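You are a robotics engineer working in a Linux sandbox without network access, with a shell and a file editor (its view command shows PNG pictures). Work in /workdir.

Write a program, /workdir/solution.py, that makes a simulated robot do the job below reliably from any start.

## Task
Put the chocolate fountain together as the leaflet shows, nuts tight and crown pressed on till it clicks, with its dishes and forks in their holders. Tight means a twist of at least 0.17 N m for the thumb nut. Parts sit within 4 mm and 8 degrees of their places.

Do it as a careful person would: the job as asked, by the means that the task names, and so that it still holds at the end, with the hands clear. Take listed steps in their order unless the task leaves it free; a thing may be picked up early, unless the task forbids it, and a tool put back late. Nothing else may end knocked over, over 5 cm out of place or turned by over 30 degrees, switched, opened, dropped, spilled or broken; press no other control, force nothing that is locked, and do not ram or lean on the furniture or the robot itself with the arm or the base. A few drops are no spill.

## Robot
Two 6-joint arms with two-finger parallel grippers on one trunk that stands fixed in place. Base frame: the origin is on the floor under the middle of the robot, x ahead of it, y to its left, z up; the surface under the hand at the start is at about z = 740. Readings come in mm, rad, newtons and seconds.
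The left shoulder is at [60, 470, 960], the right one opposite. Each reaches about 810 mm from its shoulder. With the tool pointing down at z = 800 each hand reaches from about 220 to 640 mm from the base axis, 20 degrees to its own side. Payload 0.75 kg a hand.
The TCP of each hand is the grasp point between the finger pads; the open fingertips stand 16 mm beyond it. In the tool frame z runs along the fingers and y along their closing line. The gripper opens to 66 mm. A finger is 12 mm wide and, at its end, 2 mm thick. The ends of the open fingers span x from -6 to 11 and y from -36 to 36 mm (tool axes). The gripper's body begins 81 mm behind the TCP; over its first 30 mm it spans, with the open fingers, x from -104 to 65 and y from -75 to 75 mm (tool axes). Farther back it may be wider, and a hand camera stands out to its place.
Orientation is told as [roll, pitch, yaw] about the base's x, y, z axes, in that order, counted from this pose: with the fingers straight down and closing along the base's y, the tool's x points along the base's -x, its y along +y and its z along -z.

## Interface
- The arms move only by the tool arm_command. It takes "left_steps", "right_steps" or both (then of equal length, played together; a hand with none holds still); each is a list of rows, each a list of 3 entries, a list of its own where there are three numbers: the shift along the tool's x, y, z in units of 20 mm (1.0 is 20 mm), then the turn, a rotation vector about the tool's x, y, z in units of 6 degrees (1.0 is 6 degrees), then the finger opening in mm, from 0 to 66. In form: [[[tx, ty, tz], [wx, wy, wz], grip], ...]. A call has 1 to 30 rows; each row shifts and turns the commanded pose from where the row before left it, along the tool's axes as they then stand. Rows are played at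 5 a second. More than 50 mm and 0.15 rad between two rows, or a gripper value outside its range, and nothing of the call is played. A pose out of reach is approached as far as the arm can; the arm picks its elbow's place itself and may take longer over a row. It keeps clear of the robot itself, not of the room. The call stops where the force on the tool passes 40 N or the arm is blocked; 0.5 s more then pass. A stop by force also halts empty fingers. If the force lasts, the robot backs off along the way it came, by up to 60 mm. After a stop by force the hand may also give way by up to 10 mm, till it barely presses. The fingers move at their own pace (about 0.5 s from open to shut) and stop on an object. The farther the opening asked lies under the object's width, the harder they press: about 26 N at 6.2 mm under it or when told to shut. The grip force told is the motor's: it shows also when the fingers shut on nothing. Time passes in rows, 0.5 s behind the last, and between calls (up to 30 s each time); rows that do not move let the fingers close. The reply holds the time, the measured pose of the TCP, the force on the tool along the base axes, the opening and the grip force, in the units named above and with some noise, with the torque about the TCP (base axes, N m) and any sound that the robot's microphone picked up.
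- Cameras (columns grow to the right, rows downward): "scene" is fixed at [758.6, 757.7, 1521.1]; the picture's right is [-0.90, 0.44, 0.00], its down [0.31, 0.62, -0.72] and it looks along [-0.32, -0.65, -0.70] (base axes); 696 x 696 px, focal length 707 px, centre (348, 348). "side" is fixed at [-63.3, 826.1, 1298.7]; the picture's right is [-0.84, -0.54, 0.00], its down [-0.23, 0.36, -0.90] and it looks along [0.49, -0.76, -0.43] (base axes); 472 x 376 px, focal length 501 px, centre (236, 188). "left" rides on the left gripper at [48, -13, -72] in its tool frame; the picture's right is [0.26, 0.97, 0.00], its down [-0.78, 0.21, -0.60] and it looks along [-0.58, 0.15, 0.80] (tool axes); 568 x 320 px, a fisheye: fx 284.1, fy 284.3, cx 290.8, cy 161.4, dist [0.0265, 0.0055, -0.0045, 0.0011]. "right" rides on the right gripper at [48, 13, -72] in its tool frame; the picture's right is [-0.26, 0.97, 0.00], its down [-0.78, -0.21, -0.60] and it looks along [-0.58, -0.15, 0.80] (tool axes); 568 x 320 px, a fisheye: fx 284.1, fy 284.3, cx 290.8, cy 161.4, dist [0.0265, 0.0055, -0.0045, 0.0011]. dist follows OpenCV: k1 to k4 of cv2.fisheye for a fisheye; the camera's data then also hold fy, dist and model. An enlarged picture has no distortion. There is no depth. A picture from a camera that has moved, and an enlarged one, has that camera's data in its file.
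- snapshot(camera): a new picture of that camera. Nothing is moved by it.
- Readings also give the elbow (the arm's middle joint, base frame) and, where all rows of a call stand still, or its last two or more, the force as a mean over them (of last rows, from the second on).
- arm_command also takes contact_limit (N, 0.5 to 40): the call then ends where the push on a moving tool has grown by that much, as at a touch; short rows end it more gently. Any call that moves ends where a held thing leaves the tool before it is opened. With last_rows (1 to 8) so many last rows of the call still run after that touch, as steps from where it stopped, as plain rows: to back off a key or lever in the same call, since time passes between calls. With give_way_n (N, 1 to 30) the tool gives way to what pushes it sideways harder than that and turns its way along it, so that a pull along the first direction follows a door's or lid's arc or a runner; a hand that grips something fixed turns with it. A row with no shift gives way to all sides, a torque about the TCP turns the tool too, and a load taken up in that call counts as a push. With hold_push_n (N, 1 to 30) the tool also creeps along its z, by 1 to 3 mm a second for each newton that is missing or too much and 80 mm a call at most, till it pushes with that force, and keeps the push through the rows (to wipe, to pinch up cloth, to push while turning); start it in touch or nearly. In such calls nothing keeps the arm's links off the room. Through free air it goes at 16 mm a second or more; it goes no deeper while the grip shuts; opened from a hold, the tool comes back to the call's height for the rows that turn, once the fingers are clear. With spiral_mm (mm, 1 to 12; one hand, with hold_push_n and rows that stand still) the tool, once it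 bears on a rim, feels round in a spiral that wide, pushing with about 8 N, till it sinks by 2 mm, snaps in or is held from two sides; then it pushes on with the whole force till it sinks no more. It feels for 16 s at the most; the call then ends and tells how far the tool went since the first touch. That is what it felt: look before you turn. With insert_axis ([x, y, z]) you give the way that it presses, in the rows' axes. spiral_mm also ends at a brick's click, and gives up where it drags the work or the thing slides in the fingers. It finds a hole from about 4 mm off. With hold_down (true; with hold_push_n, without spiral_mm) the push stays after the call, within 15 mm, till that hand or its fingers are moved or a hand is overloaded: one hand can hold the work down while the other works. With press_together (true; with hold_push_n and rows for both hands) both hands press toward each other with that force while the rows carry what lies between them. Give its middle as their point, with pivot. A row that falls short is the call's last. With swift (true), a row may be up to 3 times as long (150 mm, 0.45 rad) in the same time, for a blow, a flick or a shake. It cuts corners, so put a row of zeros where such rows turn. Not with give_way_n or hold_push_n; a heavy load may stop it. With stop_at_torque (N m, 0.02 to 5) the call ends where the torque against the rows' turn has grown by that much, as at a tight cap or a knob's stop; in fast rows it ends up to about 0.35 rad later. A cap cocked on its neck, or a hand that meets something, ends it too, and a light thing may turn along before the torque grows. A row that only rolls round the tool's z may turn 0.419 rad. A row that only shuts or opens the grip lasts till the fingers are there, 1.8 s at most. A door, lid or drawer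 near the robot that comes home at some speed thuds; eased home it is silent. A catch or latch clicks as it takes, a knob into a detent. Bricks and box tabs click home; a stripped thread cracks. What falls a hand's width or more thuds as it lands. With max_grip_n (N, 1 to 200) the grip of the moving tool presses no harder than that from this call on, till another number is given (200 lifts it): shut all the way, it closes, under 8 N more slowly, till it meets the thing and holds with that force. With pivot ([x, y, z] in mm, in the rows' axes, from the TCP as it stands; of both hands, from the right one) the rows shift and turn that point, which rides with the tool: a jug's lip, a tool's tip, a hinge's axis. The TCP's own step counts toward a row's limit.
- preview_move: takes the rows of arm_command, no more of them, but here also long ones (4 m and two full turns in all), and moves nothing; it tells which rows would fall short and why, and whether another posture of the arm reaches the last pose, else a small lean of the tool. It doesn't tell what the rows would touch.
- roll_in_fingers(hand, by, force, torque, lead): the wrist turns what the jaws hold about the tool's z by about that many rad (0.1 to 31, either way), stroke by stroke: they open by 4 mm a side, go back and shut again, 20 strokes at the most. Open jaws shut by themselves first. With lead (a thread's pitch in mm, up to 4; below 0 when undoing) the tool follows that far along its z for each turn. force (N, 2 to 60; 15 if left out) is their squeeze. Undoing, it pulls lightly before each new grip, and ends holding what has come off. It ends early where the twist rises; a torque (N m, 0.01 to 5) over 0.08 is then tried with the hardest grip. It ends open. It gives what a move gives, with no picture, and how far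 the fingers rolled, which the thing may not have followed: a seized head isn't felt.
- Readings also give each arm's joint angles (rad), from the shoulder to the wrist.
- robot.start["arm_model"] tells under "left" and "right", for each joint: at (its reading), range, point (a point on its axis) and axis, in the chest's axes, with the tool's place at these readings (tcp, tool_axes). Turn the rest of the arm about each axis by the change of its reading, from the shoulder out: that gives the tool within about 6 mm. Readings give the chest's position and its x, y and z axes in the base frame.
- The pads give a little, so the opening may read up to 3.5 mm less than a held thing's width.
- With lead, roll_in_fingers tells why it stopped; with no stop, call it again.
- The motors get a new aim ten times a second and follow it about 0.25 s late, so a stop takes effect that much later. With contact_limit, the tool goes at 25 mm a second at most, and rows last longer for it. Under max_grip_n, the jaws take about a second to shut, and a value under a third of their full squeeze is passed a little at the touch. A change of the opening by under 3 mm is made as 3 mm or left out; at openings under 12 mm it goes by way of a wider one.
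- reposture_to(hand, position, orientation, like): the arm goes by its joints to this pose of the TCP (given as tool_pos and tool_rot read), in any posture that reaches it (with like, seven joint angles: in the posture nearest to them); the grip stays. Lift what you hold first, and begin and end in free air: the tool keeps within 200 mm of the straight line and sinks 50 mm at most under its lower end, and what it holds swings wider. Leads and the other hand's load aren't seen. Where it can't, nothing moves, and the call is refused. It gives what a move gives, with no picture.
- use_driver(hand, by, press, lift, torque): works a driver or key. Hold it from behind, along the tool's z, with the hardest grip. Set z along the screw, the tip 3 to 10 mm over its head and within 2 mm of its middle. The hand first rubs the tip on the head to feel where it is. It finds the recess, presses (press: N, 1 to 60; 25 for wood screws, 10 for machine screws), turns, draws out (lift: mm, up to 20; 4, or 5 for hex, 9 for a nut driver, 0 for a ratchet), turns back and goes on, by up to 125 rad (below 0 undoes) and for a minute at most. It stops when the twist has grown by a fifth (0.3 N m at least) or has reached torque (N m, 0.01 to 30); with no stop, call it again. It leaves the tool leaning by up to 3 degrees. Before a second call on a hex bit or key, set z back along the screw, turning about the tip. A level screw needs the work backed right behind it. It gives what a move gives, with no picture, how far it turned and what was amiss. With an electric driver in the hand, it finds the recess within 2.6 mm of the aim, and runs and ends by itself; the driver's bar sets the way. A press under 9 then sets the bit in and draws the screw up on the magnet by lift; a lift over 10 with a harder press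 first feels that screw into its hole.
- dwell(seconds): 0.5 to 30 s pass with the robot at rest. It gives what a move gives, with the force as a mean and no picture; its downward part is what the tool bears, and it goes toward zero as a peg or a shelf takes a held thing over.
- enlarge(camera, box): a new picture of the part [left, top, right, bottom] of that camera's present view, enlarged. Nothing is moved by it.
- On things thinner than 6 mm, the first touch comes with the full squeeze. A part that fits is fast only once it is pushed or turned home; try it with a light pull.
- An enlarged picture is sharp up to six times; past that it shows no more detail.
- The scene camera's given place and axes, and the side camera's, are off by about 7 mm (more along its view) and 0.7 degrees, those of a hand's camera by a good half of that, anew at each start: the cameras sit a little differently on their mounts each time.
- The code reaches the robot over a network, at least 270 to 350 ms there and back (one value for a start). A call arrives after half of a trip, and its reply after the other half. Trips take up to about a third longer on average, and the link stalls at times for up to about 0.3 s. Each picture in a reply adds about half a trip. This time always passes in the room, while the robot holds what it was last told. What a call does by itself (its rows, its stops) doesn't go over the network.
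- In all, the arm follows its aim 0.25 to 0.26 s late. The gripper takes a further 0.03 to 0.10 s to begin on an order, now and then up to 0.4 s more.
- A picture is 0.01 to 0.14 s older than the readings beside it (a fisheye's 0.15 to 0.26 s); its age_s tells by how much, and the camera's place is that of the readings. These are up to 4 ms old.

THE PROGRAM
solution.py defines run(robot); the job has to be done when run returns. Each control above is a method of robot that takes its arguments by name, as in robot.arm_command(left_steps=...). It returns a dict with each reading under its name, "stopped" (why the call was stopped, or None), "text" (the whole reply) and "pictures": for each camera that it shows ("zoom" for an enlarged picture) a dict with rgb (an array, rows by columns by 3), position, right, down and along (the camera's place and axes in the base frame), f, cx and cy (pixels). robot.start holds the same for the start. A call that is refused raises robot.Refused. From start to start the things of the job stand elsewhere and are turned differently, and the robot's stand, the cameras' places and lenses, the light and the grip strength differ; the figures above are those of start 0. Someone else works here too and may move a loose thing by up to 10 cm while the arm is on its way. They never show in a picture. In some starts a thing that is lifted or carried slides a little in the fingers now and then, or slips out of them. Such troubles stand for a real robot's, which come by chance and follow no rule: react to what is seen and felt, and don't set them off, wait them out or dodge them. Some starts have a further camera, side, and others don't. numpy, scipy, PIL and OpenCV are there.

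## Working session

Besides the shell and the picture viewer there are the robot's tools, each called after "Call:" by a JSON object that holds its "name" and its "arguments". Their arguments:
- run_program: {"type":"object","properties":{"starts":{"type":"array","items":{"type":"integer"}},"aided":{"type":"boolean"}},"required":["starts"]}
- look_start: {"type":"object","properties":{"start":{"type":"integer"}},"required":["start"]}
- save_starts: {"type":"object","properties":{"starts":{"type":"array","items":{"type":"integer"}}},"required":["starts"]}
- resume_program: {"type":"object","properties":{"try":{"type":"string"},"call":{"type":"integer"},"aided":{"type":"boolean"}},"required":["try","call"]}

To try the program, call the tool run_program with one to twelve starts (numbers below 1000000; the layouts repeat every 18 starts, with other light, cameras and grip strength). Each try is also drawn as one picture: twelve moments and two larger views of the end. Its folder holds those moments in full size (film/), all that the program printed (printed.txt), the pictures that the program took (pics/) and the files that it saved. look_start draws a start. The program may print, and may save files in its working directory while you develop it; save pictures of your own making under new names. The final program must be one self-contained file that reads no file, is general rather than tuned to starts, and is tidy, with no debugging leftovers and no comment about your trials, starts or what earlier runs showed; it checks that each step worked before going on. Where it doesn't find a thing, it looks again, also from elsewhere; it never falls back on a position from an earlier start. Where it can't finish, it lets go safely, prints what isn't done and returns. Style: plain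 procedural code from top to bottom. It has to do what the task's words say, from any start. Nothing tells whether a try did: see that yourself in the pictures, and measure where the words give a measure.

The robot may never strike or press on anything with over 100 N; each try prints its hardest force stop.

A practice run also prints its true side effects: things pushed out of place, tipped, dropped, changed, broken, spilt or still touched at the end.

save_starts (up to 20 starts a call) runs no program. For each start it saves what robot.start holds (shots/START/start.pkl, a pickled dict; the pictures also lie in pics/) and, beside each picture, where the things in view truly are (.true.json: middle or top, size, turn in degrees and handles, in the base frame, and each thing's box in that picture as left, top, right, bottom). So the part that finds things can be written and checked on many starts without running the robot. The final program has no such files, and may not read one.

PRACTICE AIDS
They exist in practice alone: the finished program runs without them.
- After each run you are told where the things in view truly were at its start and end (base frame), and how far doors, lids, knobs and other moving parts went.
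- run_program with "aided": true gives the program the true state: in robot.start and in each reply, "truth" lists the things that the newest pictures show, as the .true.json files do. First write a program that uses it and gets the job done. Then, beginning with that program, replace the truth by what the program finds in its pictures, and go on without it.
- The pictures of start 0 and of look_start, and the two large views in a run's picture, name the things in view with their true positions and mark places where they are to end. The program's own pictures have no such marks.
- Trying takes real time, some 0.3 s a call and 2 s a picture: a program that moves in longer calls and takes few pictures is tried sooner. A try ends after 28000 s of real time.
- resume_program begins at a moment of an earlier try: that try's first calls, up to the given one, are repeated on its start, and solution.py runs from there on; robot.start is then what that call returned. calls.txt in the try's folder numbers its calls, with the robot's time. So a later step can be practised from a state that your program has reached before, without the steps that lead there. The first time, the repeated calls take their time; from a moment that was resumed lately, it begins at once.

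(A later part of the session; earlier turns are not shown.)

```bash
cd /workdir && cat src/30_vision.py src/60_seeing.py
```

```text
# ---------------------------------------------------------------- pictures

def make_view(picture):
    """A picture with its camera's pose and lens, and a smoothed copy for finding edges."""
    axes = np.array([picture["right"], picture["down"], picture["along"]], float).T
    u, _, vt = np.linalg.svd(axes)
    rgb = np.ascontiguousarray(picture["rgb"], np.uint8)
    soft = cv2.GaussianBlur(rgb.astype(np.float32), (0, 0), 0.9)
    return {"rgb": rgb, "soft": 16 * np.sqrt(soft + 12), "pose": frame(picture["position"], u @ vt),
            "f": np.array([picture["f"], picture.get("fy", picture["f"])]),
            "c": np.array([picture["cx"], picture["cy"]]) - 0.5,
            "dist": picture.get("dist") if picture.get("model") == "fisheye" else None, "screens": [], "doubt": 0.12}


def project(view, P):
    Q = (np.asarray(P, float) - view["pose"][:3, 3]) @ view["pose"][:3, :3]
    if view["dist"] is None:
        return Q[..., :2] / np.maximum(Q[..., 2:], 1.0) * view["f"] + view["c"]
    r = np.maximum(norm(Q[..., :2], axis=-1, keepdims=True), 1e-9)
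    a = np.arctan2(r, Q[..., 2:])
    bent = a * np.polyval(np.append(view["dist"][::-1], 1), a * a)
    return Q[..., :2] / r * bent * view["f"] + view["c"]


def sight(view, uv):
    """Directions of the lines of sight through pixels."""
    d = (np.asarray(uv, float) - view["c"]) / view["f"]
    if view["dist"] is not None:
        bent = np.maximum(norm(d, axis=-1, keepdims=True), 1e-9)
        a = bent
        for _ in range(5):
            a = bent / np.polyval(np.append(view["dist"][::-1], 1), a * a)
        d = np.concatenate([d / bent * np.sin(a), np.cos(a)], -1)
    else:
        d = unit(np.concatenate([d, np.ones_like(d[..., :1])], -1))
    return d @ view["pose"][:3, :3].T


def at_height(view, uv, z):
    d, eye = sight(view, uv), view["pose"][:3, 3]
    return eye + d * (z - eye[2]) / np.minimum(d[..., 2:], -1e-3)


def in_picture(view, uv, margin=3):
    h, w = view["rgb"].shape[:2]
    return (uv[..., 0] > margin) & (uv[..., 0] < w - 1 - margin) & (uv[..., 1] > margin) & (uv[..., 1] < h - 1 - margin)


def pixels(image, uv):
    flat = np.asarray(uv, np.float32).reshape(len(uv), -1, 2)
    got = cv2.remap(image, flat[..., 0], flat[..., 1], cv2.INTER_LINEAR, borderMode=cv2.BORDER_REPLICATE)
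    return got.reshape(uv.shape[:-1] + image.shape[2:])


def px_per_mm(view, p):
    return view["f"][0] / norm(np.asarray(p) - view["pose"][:3, 3])


# ---------------------------------------------------------------- what hides what

def hidden_by(shape, P, eye, skin=0.8):
    """Which points a shape hides from an eye, all in the shape's own frame."""
    reach = norm(eye - P, axis=1)
    D = (eye - P) / reach[:, None]
    hidden = np.zeros(len(P), bool)
    cones = shape["cones"]
    if len(cones):
        x, y, r0, z0, r1, z1 = (c[None] for c in cones.T)
        px, py, pz = P[:, :1] - x, P[:, 1:2] - y, P[:, 2:]
        dx, dy, dz = D[:, :1], D[:, 1:2], D[:, 2:]
        flat = np.abs(z1 - z0) < 1e-6
        t = (z0 - pz) / np.where(np.abs(dz) < 1e-9, 1e-9, dz)
        r = np.hypot(px + t * dx, py + t * dy)
        hit = flat & (t > skin) & (t < reach[:, None]) & (r > np.minimum(r0, r1) - 1e-6) & (r < np.maximum(r0, r1))
        k = (r1 - r0) / np.where(flat, 1, z1 - z0)
        here = r0 + k * (pz - z0) - 0.05
        a = dx * dx + dy * dy - (k * dz) ** 2
        a = np.where(np.abs(a) < 1e-9, 1e-9, a)
        b = px * dx + py * dy - here * k * dz
        square = b * b - a * (px * px + py * py - here * here)
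        root = np.sqrt(np.maximum(square, 0))
        for t in ((-b - root) / a, (-b + root) / a):
            z = pz + t * dz
            hit |= ~flat & (square > 0) & (t > skin) & (t < reach[:, None]) & ((z - z0) * (z - z1) < 0)
        hidden |= hit.any(1)
    for planes in shape["hulls"]:
        out, rate = P @ planes[:, :3].T + planes[:, 3] + 0.05, D @ planes[:, :3].T
        t = -out / np.where(np.abs(rate) < 1e-9, 1e-9, rate)
        enter = np.where(rate < 0, t, -1e9).max(1)
        leave = np.where(rate >= 0, t, 1e9).min(1)
        hidden |= (enter < leave) & (leave > skin) & (enter < reach)
    return hidden


def hidden_in(view, P, screens):
    hidden = np.zeros(len(P), bool)
    eye = view["pose"][:3, 3]
    rays = unit(P - eye)
    for shape, pose in screens:
        near = ~hidden & (norm(np.cross(rays, carry(pose, shape["middle"]) - eye), axis=1) < shape["size"])
        if near.any():
            back = inverse(pose)
            hidden[near] = hidden_by(shape, carry(back, P[near]), carry(back, eye))
    return hidden


def edge_points(shape, eye, step):
    """Points along a shape's edges and outlines as seen from an eye, their directions and their edge's number."""
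    P, D, which = [], [], []

    def add(points, directions):
        which.append(np.full(len(points), len(P)))
        P.append(points)
        D.append(np.broadcast_to(directions, points.shape))

    def add_line(a, b):
        n = int(np.clip(norm(b - a) / step, 1, 30))
        add(a + (np.arange(n)[:, None] + 0.5) / n * (b - a), unit(b - a))

    for x, y, r, z in shape["rings"]:
        a = np.linspace(0, 2 * np.pi, int(np.clip(2 * np.pi * r / step, 12, 90)), endpoint=False)
        c, s = np.cos(a), np.sin(a)
        add(np.stack([x + r * c, y + r * s, z + 0 * c], 1), np.stack([-s, c, 0 * c], 1))
    for x, y, r0, z0, r1, z1 in shape["sides"]:
        cos = (r0 + (r1 - r0) / (z1 - z0) * (eye[2] - z0)) / max(np.hypot(eye[0] - x, eye[1] - y), 1e-6)
        for sign in (-1, 1) if abs(cos) < 0.9 else ():
            a = np.arctan2(eye[1] - y, eye[0] - x) + sign * np.arccos(cos)
            out = np.array([np.cos(a), np.sin(a), 0])
            add_line(np.array([x, y, z0]) + r0 * out, np.array([x, y, z1]) + r1 * out)
    for a, b in shape["lines"]:
        add_line(a, b)
    return np.concatenate(P), np.concatenate(D), np.concatenate(which)


def seen_edges(view, shape, pose, screens=(), spacing=7):
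    """The edge points of a shape at a pose that a view should show: own-frame points, pixels and pixel normals."""
    eye = carry(inverse(pose), view["pose"][:3, 3])
    P, D, which = edge_points(shape, eye, spacing / px_per_mm(view, carry(pose, shape["middle"])))
    W = carry(pose, P)
    uv = project(view, W)
    keep = in_picture(view, uv) & ((W - view["pose"][:3, 3]) @ view["pose"][:3, 2] > 10)
    keep[keep] = ~hidden_by(shape, P[keep], eye)
    keep[keep] = ~hidden_in(view, W[keep], list(screens) + view["screens"])
    cells = np.round(uv[keep] / (0.7 * spacing)) @ [1e3, 1e6] + which[keep]
    keep[keep] = np.isin(np.arange(len(cells)), np.unique(cells, return_index=True)[1])
    along = unit(project(view, W[keep] + 0.2 * D[keep] @ pose[:3, :3].T) - uv[keep])
    return P[keep], uv[keep], along[:, ::-1] * [1, -1], which[keep]


# ---------------------------------------------------------------- fitting a shape to edges

def edge_strength(view, uv, normal, reach, width=2):
    """Strength of the colour change across each point's normal, at whole pixels from -reach to reach."""
    across = np.arange(-reach - 1, reach + 2)[None, :, None, None] * normal[:, None, None]
    along = np.linspace(-width, width, 3)[None, None, :, None] * (normal[:, ::-1] * [1, -1])[:, None, None]
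    colours = pixels(view["soft"], uv[:, None, None] + across + along).mean(2)
    return norm(colours[:, 2:] - colours[:, :-2], axis=2) / 2


def nearest_edges(view, uv, normal, reach):
    """For each point the offset of the likeliest edge along its normal, and how distinct that edge is (0 to 1)."""
    g = edge_strength(view, uv, normal, reach + 1)
    left, mid, right = g[:, :-2], g[:, 1:-1], g[:, 2:]
    offsets = np.arange(-reach, reach + 1)
    distinct = mid ** 2 / (mid ** 2 + 2.5 ** 2) * (mid >= left) * (mid > right)
    best = (distinct * mid ** 0.5 * np.exp(-1.5 * (offsets / reach) ** 2)).argmax(1)
    i = np.arange(len(uv))
    curve = np.minimum(left[i, best] - 2 * mid[i, best] + right[i, best], -1e-6)
    return offsets[best] + np.clip(0.5 * (left[i, best] - right[i, best]) / curve, -0.5, 0.5), distinct[i, best]


def nudged(pose, x, about):
    """The pose after a shift x[:3] and a turn x[3:] about a point."""
    return shifted(turned(pose, x[3:], about), x[:3])


def pixel_rates(view, W, about):
    """How the pixels of points move with a shift and a turn about a point: n x 2 x 6."""
    uv = project(view, W)
    J = np.stack([(project(view, W + 0.05 * e) - uv) / 0.05 for e in np.eye(3)], 2)
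    return np.concatenate([J, np.cross((W - about)[:, None], J)], 2)


def edge_maps(view, tolerance):
    """For eight directions, where the picture has an edge across that direction within some pixels."""
    level = int(np.clip(np.log2(max(tolerance, 1) / 1.5), 0, 2))
    if ("maps", level) not in view:
        image = view["soft"]
        for _ in range(max(level - 1, 0)):
            image = cv2.pyrDown(image)
        gx, gy = cv2.Sobel(image, -1, 1, 0) / 8, cv2.Sobel(image, -1, 0, 1) / 8
        g = [norm(gx * np.float32(np.cos(a)) + gy * np.float32(np.sin(a)), axis=2) for a in np.arange(8) * np.pi / 8]
        maps = []
        for k in range(8):
            own = np.maximum(g[k] - 1.5 * g[k - 4], 0) ** 2
            own = cv2.GaussianBlur(own / (own + 2.5 ** 2), (0, 0), 1.0)
            maps.append(cv2.GaussianBlur(cv2.dilate(own, np.ones((3, 3))), (0, 0), 1.0 + 0.8 * (level > 0)))
        view["maps", level] = np.stack(maps)
    return view["maps", level], 2 ** max(level - 1, 0)


def direction_of(normal):
    return np.round(np.arctan2(normal[:, 1], normal[:, 0]) * 8 / np.pi).astype(int) % 8


def vote(view, shape, pose, moves, about, grain, screens=(), most=260):
    """How well the shape's edges meet the picture's after each of many small moves; grain (mm) is their spacing."""
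    P, uv, normal, _ = seen_edges(view, shape, pose, screens)
    if len(P) < 8:
        return np.zeros(len(moves))
    some = slice(None, None, int(np.ceil(len(P) / most)))
    P, uv, normal = P[some], uv[some], normal[some]
    maps, shrink = edge_maps(view, grain * px_per_mm(view, carry(pose, shape["middle"])))
    J = pixel_rates(view, carry(pose, P), about).astype(np.float32)
    col, row = (np.clip(((uv[:, k:k + 1] + J[:, k] @ moves.T.astype(np.float32)) / shrink + 0.5).astype(np.int32),
                        0, maps.shape[2 - k] - 1) for k in (0, 1))
    return maps[direction_of(normal)[:, None], row, col].sum(0) / (len(P) + 15)


def move_grid(*axes):
    """All sums of multiples of some moves; each axis is (move as six numbers, extent, step)."""
    ticks = [np.arange(-int(np.ceil(extent / step)), int(np.ceil(extent / step)) + 1) * step for _, extent, step in axes]
    return np.stack(np.meshgrid(*ticks, indexing="ij"), -1).reshape(-1, len(axes)) @ np.array([a[0] for a in axes])


def as_shift(d):
    return np.append(d, np.zeros(3))


def as_turn(w):
    return np.append(np.zeros(3), w)


def best_moves(moves, scores, count, apart, lever):
    """The best-scoring moves that differ from each other; lever (mm) weighs turns against shifts."""
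    scores, weights, found = scores.copy(), np.repeat([1.0, lever], 3), []
    while len(found) < count and scores.max() > 0:
        found.append(moves[scores.argmax()])
        scores[norm((moves - found[-1]) * weights, axis=1) < apart] = 0
    return found


def fit(parts, pose, views, spread, about=None, reaches=(3, 2, 1.2, 0.8, 0.6), screens=(), prior=None):
    """Fit a rigid group of shapes, given as (shape, pose within the group), to the edges in some views.

    spread is how far the pose may be from the prior (three shifts and three turns about a point, or their covariance).
    Gives the pose, the share
    of edge points that were found, their number, and the remaining uncertainty as a covariance."""
    prior = pose if prior is None else prior
    anchor = parts[0][0]["middle"] if about is None else carry(inverse(pose), about)
    stiffness = np.linalg.inv(spread) if np.ndim(spread) == 2 else np.diag(1 / np.array(spread, float) ** 2)
    found, count, H = 0.0, 0, stiffness
    for reach in reaches:
        about = carry(pose, anchor)
        rows = []
        for view in views:
            own = []
            for k, (shape, within) in enumerate(parts):
                others = [(s, pose @ M) for i, (s, M) in enumerate(parts) if i != k]
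                P, uv, normal, _ = seen_edges(view, shape, pose @ within, others + list(screens))
                if len(P):
                    W = carry(pose @ within, P)
                    scale = view["f"][0] / norm(W - view["pose"][:3, 3], axis=1)
                    span = max(2, int(round(reach * np.median(scale))))
                    offset, distinct = nearest_edges(view, uv, normal, span)
                    J = np.einsum("ni,nij->nj", normal, pixel_rates(view, W, about))
                    own.append(np.column_stack([J, offset, distinct, 0 * offset + max(0.6, span / 3), np.hypot(0.4, view["doubt"] * scale)]))
            if own:
                own = np.vstack(own)
                own[:, 9] *= np.sqrt(1 + len(own) / 10)
                rows.append(own)
        if not rows:
            return {"pose": pose, "found": 0.0, "count": 0, "cov": np.linalg.inv(stiffness)}
        rows = np.vstack(rows)
        J, (offset, distinct, slack, noise) = rows[:, :6], rows[:, 6:].T
        home = np.append(carry(prior, anchor) - about, turn_of(prior[:3, :3] @ pose[:3, :3].T))
        x = np.zeros(6)
        for wide in (2.0, 1.0, 1.0):
            weight = distinct / (1 + ((offset - J @ x) / (wide * slack)) ** 2) ** 2 / noise ** 2
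            H = J.T @ (J * weight[:, None]) + stiffness
            x = np.linalg.solve(H, J.T @ (weight * offset) + stiffness @ home)
        pose = nudged(pose, x, about)
        found, count = np.mean(distinct / (1 + ((offset - J @ x) / (1.5 * slack)) ** 4)), len(rows)
    return {"pose": pose, "found": found, "count": count, "cov": np.linalg.inv(H)}


# ---------------------------------------------------------------- looking

cameras = {}
BODY_SHAPES = {hand: make_shape((-15, 0, -125), 130, hulls=[hull(p) for p in body_pieces(hand)]) for hand in HANDS}
LINK_SHAPE = make_shape((0, 0, 150), 200, cones=lathe([(0, -40), (42, -40), (42, 330), (0, 330)]))


def arm_screens(hand, q, own=False):
    """The parts of an arm that may be in the way of a camera; for its own camera only the fingers."""
    tool, wide = true_pose(hand, q), np.array([1.04, 1.01, 1.0])
    pieces = [hull(np.vstack([p * wide + d for d in np.vstack([np.eye(3), -np.eye(3)]) * (0.5 if own else 2)]))
              for p in finger_pieces(arms[hand]["width"])]
    screens = [(make_shape((0, 0, -35), 100, hulls=pieces), tool)]
    if not own:
        points = carry(stand_of(hand), links(hand, q)[0][1:4])
        screens += [(LINK_SHAPE, frame(a, turn(swing(EZ, b - a)))) for a, b in zip(points, points[1:])]
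        screens.append((BODY_SHAPES[hand], tool))
    return screens


def thing_screens(*skip):
    return [(SHAPES[t["name"]], t["pose"]) for t in things if not any(t is s for s in skip)]


def lens_of(name):
    """A camera's whole view as it stands now, without a new picture."""
    pose = tool_pose(name) @ mount_of(name) if name in HANDS else cameras[name]["pose"]
    return dict(cameras[name], pose=pose, name=name, screens=[s for hand in HANDS for s in arm_screens(hand, arms[hand]["q"], hand == name)])


def pixels_of(name, points):
    """Where some points lie in a camera's whole picture, and whether it holds any of them."""
    lens = lens_of(name)
    uv = project(lens, points[unit(points - lens["pose"][:3, 3]) @ lens["pose"][:3, 2] > 0.55])
    return uv, in_picture(lens, uv).any()


def look(name, points=None):
    """A new picture of a camera, enlarged to hold some points if they are in its view."""
    lens = lens_of(name)
    uv, shown = (None, False) if points is None else pixels_of(name, points)
    if shown:
        size = np.array(lens["rgb"].shape[1::-1])
        box = np.round(np.append(np.clip(uv.min(0) - 6, 0, size), np.clip(uv.max(0) + 6, 0, size))).astype(int)
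        picture = link["robot"].enlarge(camera=name, box=box.tolist())["pictures"]["zoom"]
    else:
        picture = link["robot"].snapshot(camera=name)["pictures"][name]
    return dict(make_view(picture), pose=lens["pose"], name=name, screens=lens["screens"])


def around(p, r):
    return np.asarray(p, float) + r * np.vstack([np.eye(3), -np.eye(3), unit(np.array(np.meshgrid(*[(-1, 1)] * 3)).reshape(3, -1).T)])


def extent(thing, margin, pose=None):
    P = carry(thing["pose"] if pose is None else pose, thing_points(thing))
    return np.vstack([P + d for d in around((0, 0, 0), margin)[:6]])


def fixed_parts(skip=None):
    return [(SHAPES[t["name"]], t["pose"]) for t in things if t.get("landmark") and t is not skip]


def landmarks_extent(margin):
    return np.vstack([extent(t, margin) for t in things if t.get("landmark")])


def loose_screens():
    return [(SHAPES[t["name"]], t["pose"]) for t in things if not t.get("landmark")]


def find_camera(view, doubt):
    """Correct a view's pose from the fountain's fixed parts in it; doubt (mm) is how far off they may appear."""
    eye, axes, parts = view["pose"][:3, 3], view["pose"][:3, :3], fixed_parts()
    far = norm(eye - SHAPES["base"]["middle"])
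    starts = [np.eye(4)]
    if doubt > 4:
        step = max(doubt / 12, 2) / far
        moves = move_grid(*[(as_turn(axes[:, k]), doubt / far, step) for k in (0, 1)], (as_turn(axes[:, 2]), doubt / 400, 1.5 * RAD))
        scores = vote(view, *parts[0], moves, eye, step * far, loose_screens())
        starts = [nudged(np.eye(4), move, eye) for move in best_moves(moves, scores, 3, 8, far)]
    reaches = [r for r in (8, 6, 4, 3, 2, 1.2, 0.8) if r <= max(doubt, 2)]
    fits = [fit(parts, start, [view], [doubt] * 3 + [doubt / 300] * 3, reaches=reaches, screens=loose_screens(), prior=np.eye(4)) for start in starts]
    best = max(fits, key=lambda f: f["found"])
    if best["found"] < 0.4 or best["count"] < 40:
        return None
    view["pose"] = inverse(best["pose"]) @ view["pose"]
    view["screens"] = [(shape, inverse(best["pose"]) @ pose) for shape, pose in view["screens"]]
    return best


def calibrate_mount(hand, views):
    """Find where a hand's camera sits from the outlines of the open fingers before several backgrounds."""
    arm, shape = arms[hand], fingers_shape(arms[hand]["width"])
    views = [dict(view, pose=arm["mount"], screens=[]) for view in views]
    fine, tried = move_grid(*[(as_shift(e), 3, 1.5) for e in np.eye(3)]), []
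    for coarse in move_grid(*[(as_shift(e), 12, 6) for e in np.eye(3)]):
        scores = sum(vote(view, shape, frame(coarse[:3]), fine, TIP, 1.5) for view in views)
        tried.append((scores.max(), coarse[:3] + fine[scores.argmax(), :3]))
    fits = [fit([(shape, np.eye(4))], frame(shift), views, [5] * 3 + [0.6 * RAD] * 3, about=arm["mount"][:3, 3],
                reaches=(2, 1.5, 1, 0.6, 0.4, 0.3), prior=np.eye(4)) for _, shift in sorted(tried, key=lambda t: -t[0])[:10]]
    best = max(fits, key=lambda f: f["found"])
    say("MOUNT", hand, np.array([f["found"] for f in fits]), ptxt(best["pose"]))
    if best["found"] > 0.65:
        arm["mount"] = inverse(best["pose"]) @ arm["mount"]
    return best["found"] > 0.65


def red_spot(view):
    """The middle of the motor housing, taken as the largest red patch."""
    rgb = cv2.GaussianBlur(view["rgb"], (0, 0), 1.5).astype(float)
    red = (rgb[..., 0] > 1.7 * rgb[..., 1:].max(2)) & (rgb[..., 0] > 45)
    count, _, stats, middles = cv2.connectedComponentsWithStats(red.astype(np.uint8))
    if count < 2:
        return None
    k = 1 + stats[1:, 4].argmax()
    p = at_height(view, middles[k], 52)
    return p if stats[k, 4] > 8000 * px_per_mm(view, p) ** 2 else None


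def move_origin(M):
    """Make the pose M the origin of the frame that everything is told in."""
    for hand, arm in arms.items():
        arm["stand"] = inverse(M) @ stand_of(hand)
        arm["errors"][:6] = 0
    for item in [room, *cameras.values()] + [t for t in things if t["name"] != "base" and not t.get("done")]:
        item["pose"] = inverse(M) @ item["pose"]


def search_base(view, p):
    """The likeliest pose of the fountain's base near a point."""
    moves, tried = move_grid((as_shift(EX), 32, 4), (as_shift(EY), 32, 4), (as_turn(EZ), 3 * RAD, 1.5 * RAD)), []
    for yaw in np.arange(-42, 43, 7) * RAD:
        pose = upright(p * [1, 1, 0], yaw)
        scores = vote(view, SHAPES["base"], pose, moves, p, 4, [(SHAPES[t["name"]], pose @ t["pose"]) for t in things if t.get("done")])
        tried.append((scores.max(), nudged(pose, moves[scores.argmax()], p)))
    return max(tried, key=lambda t: t[0])[1]


def find_base(name):
    """Put the origin under the fountain's base, as a fixed camera shows it; tells whether that worked."""
    things.clear()
    p = red_spot(look(name))
    if p is None:
        return False
    move_origin(search_base(look(name, around(p, 230)), p))
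    room["pose"] = np.eye(4)
    things.extend({"name": part, "pose": frame(at), "landmark": True} for part, at in (("base", (0, 0, 0)), ("rack", RACK)))
    things.extend({"name": "fork" if hole in RACK_HOLES else "auger", "pose": frame(RACK + (*hole, 0))} for hole in RACK_HOLES + [AUGER_HOLE])
    return calibrate_fixed(name)


def tints(view):
    """Redness, blueness and lightness of each pixel, on a log scale."""
    red, green, blue = np.moveaxis(np.log(cv2.GaussianBlur(view["rgb"], (0, 0), 1.0) + np.float32(4)), 2, 0)
    return np.dstack([red - green, blue - green, green])


def note_mat(view):
    """Keep the mat's colour as a camera shows it round the base."""
    P = move_grid((EX, 170, 10), (EY, 260, 10))
    uv = project(view, P[~hidden_in(view, P, view["screens"] + fixed_parts())])
    cameras[view["name"]].setdefault("mat", np.median(pixels(tints(view), uv[in_picture(view, uv)]), axis=0))


def calibrate_fixed(name):
    view = look(name, landmarks_extent(25))
    if find_camera(view, 35):
        cameras[name].update(pose=view["pose"], known=True)
        note_mat(view)
    return "known" in cameras[name]


def gaze(hand, at, heading, tilt, far, roll=0.0):
    """The joint angles that put a point into the free upper part of the hand camera's picture."""
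    R = tool_axes(heading, tilt) @ turn(EZ * roll)
    mount = arms[hand]["mount"]
    return angles_for(hand, frame(at - R @ (mount[:3, 3] + far * unit(mount[:3, 2] - 0.33 * mount[:3, 1])), R))


def calibrate_arm(hand, farther):
    """Learn an arm's errors from looks at its fingers and at the fountain's fixed parts; tells whether that worked."""
    side, fingers, sights, doubt = SIDE[hand], [], [], 40
    for heading, tilt, far, roll in ((-25, 20, 400, 0), (-75, 10, 360, 0), (-40, 35, 380, 70), (-60, 32, 370, -50)):
        travel(hand, gaze(hand, np.array([0, 30.0 * side, 30]), side * heading * RAD, tilt * RAD, far + farther, side * roll * RAD), 66)
        fingers.append(look(hand, carry(tool_pose(hand), around((3, 0, 0), 50))))
        sights.append((arms[hand]["q"], look(hand, landmarks_extent(15))))
    for q, view in sights if calibrate_mount(hand, fingers) else ():
        view.update(pose=true_pose(hand, q) @ mount_of(hand), screens=arm_screens(hand, q, True))
        best = find_camera(view, doubt)
        if best:
            learn_errors(hand, q, view["pose"], SHAPES["base"]["middle"], 0.5 * best["cov"])
            note_mat(view)
            doubt = 15
    return doubt == 15


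def hand_over(p, least):
    """Bring the nearer hand's camera over a point, some distance away at least; gives that hand."""
    hand = "left" if carry(inverse(stand_of("left")), p)[1] > 0 else "right"
    out, blocks = p - carry(stand_of(hand), SHOULDER[hand]), obstacles(hand, other_arm=False)
    for far, more in itertools.product(range(least, 520, 50), (0, 15)):
        q = gaze(hand, p, np.arctan2(out[1], out[0]), (np.clip(norm(out[:2]) / 7 - 60, -15, 30) + more) * RAD, far)
        if within_range(q) > -0.05 and clearance(hand, q, hand_points(hand, 66), blocks) > 25:
            travel(hand, q, 66)
            return hand
    raise Trouble("no hand can look at a place")


def views_of(points, hands=()):
    """Pictures of some points from the fixed cameras and from some hands."""
    return [look(name, points) for name in cameras if (cameras[name].get("known") or name in hands) and pixels_of(name, points)[1]]


def follow_base():
    """Keep the origin under the fountain's base, which may have been pushed."""
    base = named("base")[0]
    views = views_of(extent(base, 30))
    for attempt in range(3):
        near = np.zeros(3) if attempt < 2 else red_spot(look(views[0]["name"]))
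        start = np.eye(4) if attempt == 0 or near is None else search_base(views[0], near)
        screens = [(SHAPES[t["name"]], start @ t["pose"] if t.get("done") else t["pose"]) for t in things if t is not base]
        best = fit([(SHAPES["base"], np.eye(4))], start, views, [3, 3, 0.01, 1e-4, 1e-4, 2 * RAD], reaches=(6, 4, 3, 2, 1.2, 0.8), screens=screens)
        say("BASE %.2f" % best["found"], best["count"], ptxt(best["pose"]))
        if best["found"] > 0.4:
            return move_origin(best["pose"])
    raise Trouble("the fountain's base is not to be seen")


def parkings_of(hand, fixed):
    """An arm's resting postures, first those in which it hides least of the work from the fixed cameras."""
    reach = carry(stand_of(hand), (500, 0, 740 + MAT_THICKNESS))
    middle, table = move_grid((EX, 150, 50), (EY, 200, 50), (EZ, 100, 100)) + 100 * EZ, move_grid((EX, 200, 50), (EY, 450, 50))
    hiding = [sum(weight * (1 + (name == "scene")) * hidden_in(cameras[name], reach + P, arm_screens(hand, q)).mean()
                  for name in fixed for P, weight in ((middle, 1), (table, 0.5))) for q in PARKINGS[hand]]
    return PARKINGS[hand][np.argsort(hiding + 0.1 * np.arange(len(hiding)))]


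def get_bearings(robot):
    """Find the fountain's base, and from it the true poses of the cameras and the hands."""
    link["robot"] = robot
    to_mat = frame((0, 0, -740 - MAT_THICKNESS))
    for hand in HANDS:
        arms[hand] = {"stand": to_mat, "errors": np.zeros(len(ERROR_SPREAD)), "cov": np.diag(ERROR_SPREAD ** 2), "grip": 66.0, "holds": None,
                      "sag": np.array([0, -0.026, -0.012, 0, 0, 0]), "rub": np.array([0.003, 0.021, 0.011, 0.003, 0.003, 0.003])}
    read(robot.start)
    for name, picture in robot.start["pictures"].items():
        cameras[name] = make_view(picture)
        cameras[name]["pose"] = to_mat @ cameras[name]["pose"]
        if name in HANDS:
            arms[name]["mount"] = inverse(tool_pose(name)) @ cameras[name]["pose"]
    fixed = [name for name in cameras if name not in HANDS]
    for postures in itertools.product(*[parkings_of(hand, fixed) for hand in HANDS]):
        for hand, q in zip(HANDS, postures):
            arms[hand]["parked"] = q
            reposture(hand, q)
        if any(find_base(name) for name in fixed):
            break
    else:
        raise Trouble("the fountain's base is not to be seen")
    for name in fixed:
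        if "known" not in cameras[name]:
            calibrate_fixed(name)
    for hand in HANDS:
        if not any(calibrate_arm(hand, farther) for farther in (0, 40)):
            raise Trouble("the %s hand's camera does not find the base" % hand)
    park("right")
```

```bash
cd /workdir && cat src/65_finding.py src/67_fallen.py src/90_job.py
```

```text
# ---------------------------------------------------------------- finding the loose things

LOOSE = {"bowl": 1, "tower": 1, "large tier": 1, "medium tier": 1, "small tier": 1, "dish": 2, "crown": 1, "nut": 2}


def named(name):
    return [t for t in things if t["name"] == name]


def empty_holes(name, mover=None):
    """The upright poses of an auger or a fork in those holes that hold no other one."""
    rack = named("rack")[0]["pose"]
    holes = [carry(rack, (*p, 0)) for p in (RACK_HOLES if name == "fork" else [AUGER_HOLE])] + [(*p, TRAY_TOP) for p in SOCKETS if name == "fork"]
    return [frame(p) for p in holes[::-1] if all(norm(t["pose"][:3, 3] - p) > 15 for t in named(name) if t is not mover)]


def across(far):
    return [(as_shift(EX), far), (as_shift(EY), far)]


def seek(views, thing, pose, axes, spread, grain=2.0, about=None, tries=3, shape=None):
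    """Search some views for a thing near a pose, along some moves given with their extents, and fit it."""
    shape, screens = shape or SHAPES[thing["name"]], thing_screens(thing)
    about = carry(pose, shape["middle"]) if about is None else about
    small = [(move, far if move[:3].any() else min(far, 9 * RAD)) for move, far in axes]
    fine = move_grid(*[(move, far, grain / (1 if move[:3].any() else shape["size"])) for move, far in small])
    coarse = move_grid(*[(move, far - near, 16 * RAD) for (move, far), (_, near) in zip(axes, small)])
    scores = np.concatenate([sum(vote(view, shape, nudged(pose, c, about), fine, about, grain, screens) for view in views) for c in coarse])
    moves = best_moves((coarse[:, None] + fine).reshape(-1, 6), scores, tries, 1.9 * grain, shape["size"])
    finest = max([0.5] + [1.2 / px_per_mm(view, about) for view in views])
    fits = [fit([(shape, np.eye(4))], start, views, spread, about=carry(start @ inverse(pose), about), screens=screens, prior=start,
                reaches=np.geomspace(1.5 * grain, finest, 5)) for start in [nudged(pose, move, about) for move in moves] or [pose]]
    return max(fits, key=lambda f: f["found"])


def standing_spread(name):
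    return [4, 4, 1.5, 0.6 * RAD, 0.6 * RAD, 4 * RAD if name in TWOFOLD else 1e-4]


def best_yaw(view, thing, pose):
    """Turn a thing so that its holes, flange or flight meet the picture's edges."""
    shape = SHAPES[thing["name"]]
    marks = dict(shape, rings=shape["rings"][-2:], sides=shape["sides"][:0])
    moves = move_grid((as_shift(EX), 1, 1), (as_shift(EY), 1, 1))
    turns = [turned(pose, pose[:3, 2] * yaw) for yaw in np.arange(90) * (2 if thing["name"] in TWOFOLD else 4) * RAD]
    return max(turns, key=lambda M: vote(view, marks, M, moves, M[:3, 3], 1.5, thing_screens(thing), 90).max())


def is_free(name, p):
    """Whether a thing could stand at a point, on the mat or the table beside it."""
    blocks = np.vstack([bulk_of(t) for t in things])
    blocks[:, 5] = -1e4
    return -250 < p[0] < 174 and abs(p[1]) < 495 and distances(np.array([[p[0], p[1], 3]]), blocks).min() > SHAPES[name]["bulk"][0, 4] - 6


def upright_fits(view, name, centre, radius):
    """Fits of an upright thing at its likeliest places within a radius of a point."""
    shape, screens, places = dict(SHAPES[name], lines=[]), thing_screens(), []
    tile = np.clip(0.08 * norm(view["pose"][:3, 3] - centre), 16, 48) // 4 * 4
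    moves = move_grid(*[(*axis, 4) for axis in across(tile)])
    for offset in move_grid((EX, radius - tile, 2 * tile), (EY, radius - tile, 2 * tile)):
        pose = frame((centre + offset) * [1, 1, 0])
        if -245 - tile < pose[0, 3] < 170 + tile and in_picture(view, project(view, carry(pose, shape["middle"])), -20):
            scores = vote(view, shape, pose, moves, pose[:3, 3], 4, screens, 120)
            places += [(scores[k], pose[:3, 3] + moves[k, :3]) for k in scores.argsort()[-4:]]
    kept, thing = [], {"name": name}
    for _, p in sorted(places, key=lambda place: -place[0]):
        if len(kept) < 3 + LOOSE[name] and all(norm(p - other) > 14 for other in kept) and is_free(name, p):
            kept.append(p)
    fits = [seek([view], thing, frame(p), across(6), standing_spread(name), tries=2, shape=shape) for p in kept]
    if name in TWOFOLD:
        fits = [seek([view], thing, best_yaw(view, thing, f["pose"]), across(2), standing_spread(name), tries=1)
                for f in sorted(fits, key=lambda f: -f["found"])[:2]]
    return fits


def grey_patches(view, skip=None):
    """Masks of the dark grey patches that are about as large as a nut and no part of a known thing."""
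    red, blue, light = np.moveaxis(tints(view) - cameras[view["name"]]["mat"], 2, 0)
    grey = ((red > 0.12) & (blue > -0.13) & (light < -0.15) | (light < -1.15)).astype(np.uint8)
    rows, cols = np.nonzero(grey[::3, ::3])
    behind = at_height(view, 3 * np.column_stack([cols, rows]) + 1, -MAT_THICKNESS)
    own = np.zeros_like(grey[::3, ::3])
    own[rows, cols] = (behind[:, 0] > -256) & ~hidden_in(view, behind, view["screens"] + thing_screens(skip))
    grey *= np.kron(own, np.ones((3, 3), np.uint8))[:len(grey), :len(grey[0])]
    size = 2 * int(2.5 * px_per_mm(view, at_height(view, np.array(grey.shape[::-1]) / 2, 0))) + 1
    grey = cv2.morphologyEx(grey, cv2.MORPH_OPEN, cv2.getStructuringElement(cv2.MORPH_ELLIPSE, (size, size)))
    count, labels, stats, middles = cv2.connectedComponentsWithStats(grey)
    return [labels == k for k in range(1, count) if 150 < stats[k, 4] / px_per_mm(view, at_height(view, middles[k], 0)) ** 2 < 1300]


def overlap(view, patch, points):
    """How well the outline round some points covers a patch, from 0 to 1."""
    inside = cv2.fillConvexPoly(np.zeros(patch.shape, np.uint8), cv2.convexHull(np.round(project(view, points)).astype(np.int32)), 1) > 0
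    return np.sum(inside & patch) / np.sum(inside | patch)


def nut_fit(view, nut, patch):
    """The best fit of a nut to a patch: flat, leaning on the mat's edge, or standing on its rim."""
    uv = np.mean(np.nonzero(patch), axis=1)[::-1]
    x, middle = at_height(view, uv, 3)[0], SHAPES["nut"]["middle"]
    floors = [z for z, possible in ((0, x > MAT_EDGE - 8), (-MAT_THICKNESS, x < MAT_EDGE)) if possible]
    ways = [(np.eye(3), z + 7, 1) for z in floors]
    ways += [(turn(EZ * yaw) @ turn(EY * 90 * RAD), z + 12.2, 10) for z in floors for yaw in np.arange(0, 180, 22.5) * RAD]
    ways += [(turn(-EY * lean * RAD), 1, 10) for lean in (25, 40, 55) if abs(x - MAT_EDGE + 9) < 12]
    fits = [seek([view], nut, frame(at_height(view, uv, z) - R @ middle, R), across(2),
                 [4, 4, 2] + [doubt * RAD] * 3, tries=1) for R, z, doubt in ways]
    for f in fits:
        f["found"] = np.sqrt(f["found"] * overlap(view, patch, carry(f["pose"], thing_points(nut))))
    return max(fits, key=lambda f: f["found"] + 0.04 * (lean_of(f["pose"]) < 10 * RAD))


def missing():
    return [name for name, count in LOOSE.items() if len(named(name)) < count]


def spot(view, centre, radius, least=0.66):
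    """Add to the things those missing ones that a view shows clearly near a point."""
    for name in missing():
        if name == "nut":
            fits = [nut_fit(view, {"name": name}, patch) for patch in grey_patches(view)]
        else:
            fits = upright_fits(view, name, centre, radius)
        for best in sorted(fits, key=lambda f: -f["found"]):
            thing = {"name": name, "pose": best["pose"]}
            shown = in_picture(view, project(view, extent(thing, 0))).mean() > 0.7 and best["count"] > 14
            if name in missing() and best["found"] > least and shown and is_free(name, carry(best["pose"], SHAPES[name]["middle"])):
                things.append(thing)


def vantages():
    """Views of the mat's parts with their middles and radii: from the fixed cameras, then from free hands."""
    corners = np.array([(a, b, 0) for a in (-1, 1) for b in (-1, 1)])
    for name in cameras:
        for x, y, radius in ((-40, 320, 215), (-40, -320, 215), (-150, 0, 170)) if cameras[name].get("known") else ():
            centre = np.array([x, y, 0.0])
            yield look(name, np.vstack([centre + radius * corners + EZ * z for z in (0, 60)])), centre, radius
    for x, y in ((-160, 70), (-150, 330), (40, 350)):
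        for hand in HANDS:
            centre = np.array([x, y * SIDE[hand], 0.0])
            yield look(hand_over(centre, 370), around(centre, 170)), centre, 220


def survey(name=None):
    """Look about until all loose things are known."""
    seen = []
    for vantage in vantages() if missing() else ():
        seen.append(vantage)
        spot(*vantage)
        if not missing():
            return
    for vantage in seen:
        spot(*vantage, 0.55)


# ---------------------------------------------------------------- finding a thing that has fallen

CELL, TILE = 5, 65


def spread_axes(step, most):
    """Evenly spread directions that lean up to most from the vertical."""
    z = np.arange(1, np.cos(most), -step ** 2 / (2 * np.pi))
    a = 2.39996 * np.arange(len(z))
    return np.column_stack([np.sqrt(1 - z * z) * np.cos(a), np.sqrt(1 - z * z) * np.sin(a), z])


def edge_volume(view, grid):
    """For eight directions, how distinct an edge (0 to 100) a view shows at each point of a grid; middling where it is hidden."""
    maps, shrink = edge_maps(view, 0.8 * CELL * px_per_mm(view, grid.mean((0, 1, 2))))
    uv, coarse = project(view, grid), grid[::2, ::2, ::2] + CELL * np.array([0.5, 0.5, 1.5])
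    hidden = hidden_in(view, coarse.reshape(-1, 3), view["screens"] + thing_screens()).reshape(coarse.shape[:3])
    shown = in_picture(view, uv) & ~hidden[np.ix_(*[np.arange(n) // 2 for n in grid.shape[:3]])]
    col, row = np.moveaxis((uv * shown[..., None] / shrink).astype(int), -1, 0)
    return np.where(shown, 100 * maps[:, row, col], 25).astype(np.int16) * (grid[..., 2] > -MAT_THICKNESS - CELL)


def sweep(views, shape, centre):
    """For each way that a shape may lean its likeliest pose over a tile of the table, the best first."""
    pad, size = int(shape["size"] / CELL) + 1, np.array([2 * TILE, 2 * TILE, 190]) // CELL + 1
    corner = np.array([centre[0] - TILE, centre[1] - TILE, -10])
    grid = corner + CELL * (np.moveaxis(np.indices(size + 2 * pad), 0, -1) - pad)
    volumes, rated = [edge_volume(view, grid) for view in views], []
    for axis in spread_axes(1.7 * CELL / shape["size"], 150 * RAD):
        R = turn(swing(EZ, axis))
        pose, score = frame((*centre[:2], 50) - R @ shape["middle"], R), np.zeros(size)
        for view, volume in zip(views, volumes):
            P, _, normal, _ = seen_edges(dict(view, screens=[]), shape, pose, spacing=8 * px_per_mm(view, centre))
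            cells = np.round((P - shape["middle"]) @ R.T / CELL).astype(int) + pad
            total = np.zeros(size, np.int16)
            for k, (x, y, z) in list(zip(direction_of(normal), cells))[:300]:
                total += volume[k, x:x + size[0], y:y + size[1], z:z + size[2]]
            score += total / (len(P) + 5)
        middle = corner + CELL * np.array(np.unravel_index(score.argmax(), size))
        rated.append((score.max(), frame(middle - R @ shape["middle"], R)))
    return [pose for _, pose in sorted(rated, key=lambda r: -r[0])]


def is_resting(thing, pose):
    """Whether a thing at a pose would touch what is known, without being inside it."""
    P = carry(pose, thing_points(thing))
    return -9 < gap(P, np.vstack([bulk_of(t) for t in [room] + things if t is not thing])) < 7


def free_fit(views, thing, pose, far, shape=None):
    """Fit a thing that may lie in any way, within some distance of a pose."""
    size = SHAPES[thing["name"]]["size"]
    moves = [(as_shift(e), far) for e in np.eye(3)] + [(as_turn(pose[:3, k]), min(far / size, 9 * RAD)) for k in (0, 1)]
    return seek(views, thing, pose, moves, [3, 3, 3] + [4 / size] * 3, far / 2, tries=2, shape=shape)


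def merit(best):
    return best["found"] * best["count"] / (best["count"] + 50)


def fallen_fits(views, name, centre):
    """Fits of a thing that lies or leans somewhere over a tile, the most convincing first."""
    thing, shape, starts = {"name": name}, SHAPES[name], []
    rough = dict(shape, lines=shape["lines"][::5] if name == "auger" else [])
    ends = [(0, 0, 0), 2 * shape["middle"]]
    for pose in sweep(views, rough, centre):
        if len(starts) < 14 and all(norm(carry(pose, ends) - carry(other, ends), axis=1).max() > 14 for other in starts):
            starts.append(pose)
    fits = sorted([free_fit(views, thing, pose, 4, None if name == "auger" else rough) for pose in starts], key=merit)[:-5:-1]
    if len(shape["lines"]):
        fits = [free_fit(views, thing, best_yaw(views[-1], thing, f["pose"]), 2) for f in fits]
    return sorted([f for f in fits if is_resting(thing, f["pose"])], key=merit)[::-1]


# ---------------------------------------------------------------- the job

def step(name, on, at, descent, rim, play):
    """A part's place on what carries it; it comes down from descent above, past an edge at rim with some play."""
    return {"name": name, "on": on, "at": at, "descent": descent, "rim": rim, "play": play, "thing": None, "finished": False}


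STEPS = [step("bowl", "base", (0, 0, MOTOR_TOP), 35, 22, 0.55), step("tower", "base", (0, 0, MOTOR_TOP + 3), 35, 19, 0.55),
         *[step("nut", "base", (*p, NUT_START), 25, 8, 0.4) for p in STUDS], step("auger", "tower", (0, 0, 2.7), 182, 167, 1.5),
         step("large tier", "tower", (0, 0, 44.2), 158, 36, 1), step("medium tier", "tower", (0, 0, 80.2), 122, 36, 1),
         step("small tier", "tower", (0, 0, 116.2), 86, 33, 1), step("crown", "tower", (0, 0, 160.2), 42, 10, 0.6),
         *[step("dish", "base", (*p, TRAY_TOP), 30, 8, 1.2) for p in RINGS],
         *[step("fork", "base", (*SOCKETS[k], TRAY_TOP), 55, 40, 2.5) for k in (2, 3, 1, 0)]]


def goal_of(step):
    return frame(carry(named(step["on"])[0]["pose"], step["at"]))


def plan_for(thing, goal, descent):
    """The cost, grasp, place and hand of a thing's next move, and whether it leads straight to the goal."""
    plan = plan_direct(thing, goal, descent)
    return (*plan, True) if plan[0] < CRAMPED else (*plan_relay(thing, goal, descent), False)


def choose(step):
    """The thing to go to a step's place: the fork that is easiest to bring, else the one that lies farthest to that side."""
    survey(step["name"])
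    free = [t for t in named(step["name"]) if not t.get("done")]
    if not free:
        raise Trouble("the %s is not to be found" % step["name"])
    if step["name"] != "fork":
        return max(free, key=lambda t: t["pose"][1, 3] * np.sign(step["at"][1]))
    goal, fallen = goal_of(step), [t for t in free if has_fallen(t)]
    costs = [plan_direct(t, goal, step["descent"])[0] for t in fallen or free]
    if min(costs) >= CRAMPED:
        costs = [plan_relay(t, goal, step["descent"])[0] for t in fallen or free]
    return (fallen or free)[int(np.argmin(costs))]


def inspect(thing):
    """Find out what matters for the grasp: how a thing leans in its hole, how it is turned, or how a nut lies."""
    name = thing["name"]
    if name in SLENDER and not has_fallen(thing):
        for hand in HANDS:
            park(hand)
        find_lean(thing)
    elif name in TWOFOLD and not is_tipped(thing) or name == "nut" and carry(thing["pose"], SHAPES[name]["middle"])[2] < 16:
        look_from_above(thing)


def put_in_place(step):
    """Fetch a part, by way of a parking spot if no hand can do it at once, and seat it."""
    thing, goal = choose(step), goal_of(step)
    for _ in range(4):
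        inspect(thing)
        plan = plan_for(thing, goal, step["descent"])
        if plan[0] >= CRAMPED:
            break
        _, grasp, spot, hand, direct = plan
        say("PLAN", step["name"], hand, "direct" if direct else "relay", "%.1f" % plan[0], thing["pose"][:3, 3], spot[:3, 3])
        take(hand, thing, grasp)
        lift(hand)
        if direct:
            link["heard"] = ""
            goal = seat(hand, goal, step["descent"], step["rim"], step["play"])
            if thing["name"] == "fork":
                stand_fork(hand, thing, goal)
            else:
                let_go(hand)
            if not measure(thing, goal, [hand]):
                forget(thing)
                raise Trouble("the %s is not seen in its place" % thing["name"])
            if not is_seated(thing, goal):
                raise Trouble("the %s has not stayed in its place" % thing["name"])
            thing.update(done=True, landmark=thing["name"] in TWOFOLD)
            step.update(thing=thing, hand=hand)
            return
        set_down(hand, spot)
    raise Trouble("no hand can bring the %s to its place" % step["name"])


def work_on(step):
    follow_base()
    if step["thing"] is None:
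        put_in_place(step)
        checkpoint("%02dp" % [s is step for s in STEPS].index(True))
    if step["name"] == "nut":
        hand = "left" if step["at"][1] > 0 else "right"
        if not tighten(hand, step["thing"]):
            print("The %s nut is as tight as the fingers can make it, which may be too little." % hand)
        park(hand)
        follow_base()
        for name in TWOFOLD:
            measure(named(name)[0], named(name)[0]["pose"])
    if step["name"] == "crown" and not has_clicked():
        press_home(step["hand"], step["thing"])
    park(step["hand"])
    step["finished"] = True


def put_aside(hand):
    """Set the held thing down on the easiest free spot."""
    thing = arms[hand]["holds"]
    spots = free_spots(thing)
    costs = [costs_round(hand, thing, spot, inverse(thing["in hand"]), RISE, release_opening(thing)).min() for spot in spots]
    if min(costs, default=np.inf) == np.inf:
        raise Trouble("there is no place to put the %s down" % thing["name"])
    set_down(hand, spots[int(np.argmin(costs))])


def put_down_here(hand):
    """Lower the held thing as far as there is room, and let it go."""
    thing, M, points, blocks = arms[hand]["holds"], tool_pose(hand), riding_points(hand), obstacles(hand)
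    while clearance(hand, angles_for(hand, M), points, blocks) > 2 and within_range(angles_for(hand, M)) > -0.05:
        M = shifted(M, -2 * EZ)
    glide(hand, M, 6, free=False)
    forget(thing)
    let_go(hand)


def free_hand(hand, put_down):
    """After a mishap: put down what a hand still holds, draw it back and park it."""
    arm = arms[hand]
    if arm["holds"] is not None and not is_holding(hand):
        lose(hand)
    if arm["holds"] is not None:
        put_down(hand)
    if clearance(hand, arm["q"], riding_points(hand), obstacles(hand)) < 15:
        grip_at(hand, max(arm["width"] + 7, 33))
        glide(hand, backed(tool_pose(hand), 50), 8)
    park(hand)


def clear_hands():
    for hand in arms:
        for put_down in (put_aside, put_aside, put_down_here, let_go):
            try:
                free_hand(hand, put_down)
                break
            except Exception as trouble:
                say("CLEARING", hand, trouble)


def assemble():
    for step in STEPS:
        for _ in range(6):
            try:
                if not step["finished"]:
                    work_on(step)
                    checkpoint("%02d" % [s is step for s in STEPS].index(True))
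                break
            except Exception as trouble:
                say("TROUBLE", trouble)
                clear_hands()
        else:
            return


def run(robot):
    try:
        get_bearings(robot)
        checkpoint("cal")
        assemble()
    except Exception as trouble:
        print("Stopped:", trouble)
    clear_hands()
    undone = [step["name"] for step in STEPS if not step["finished"]]
    print("Not done: " + ", ".join(undone) if undone else "The fountain is complete.")
```

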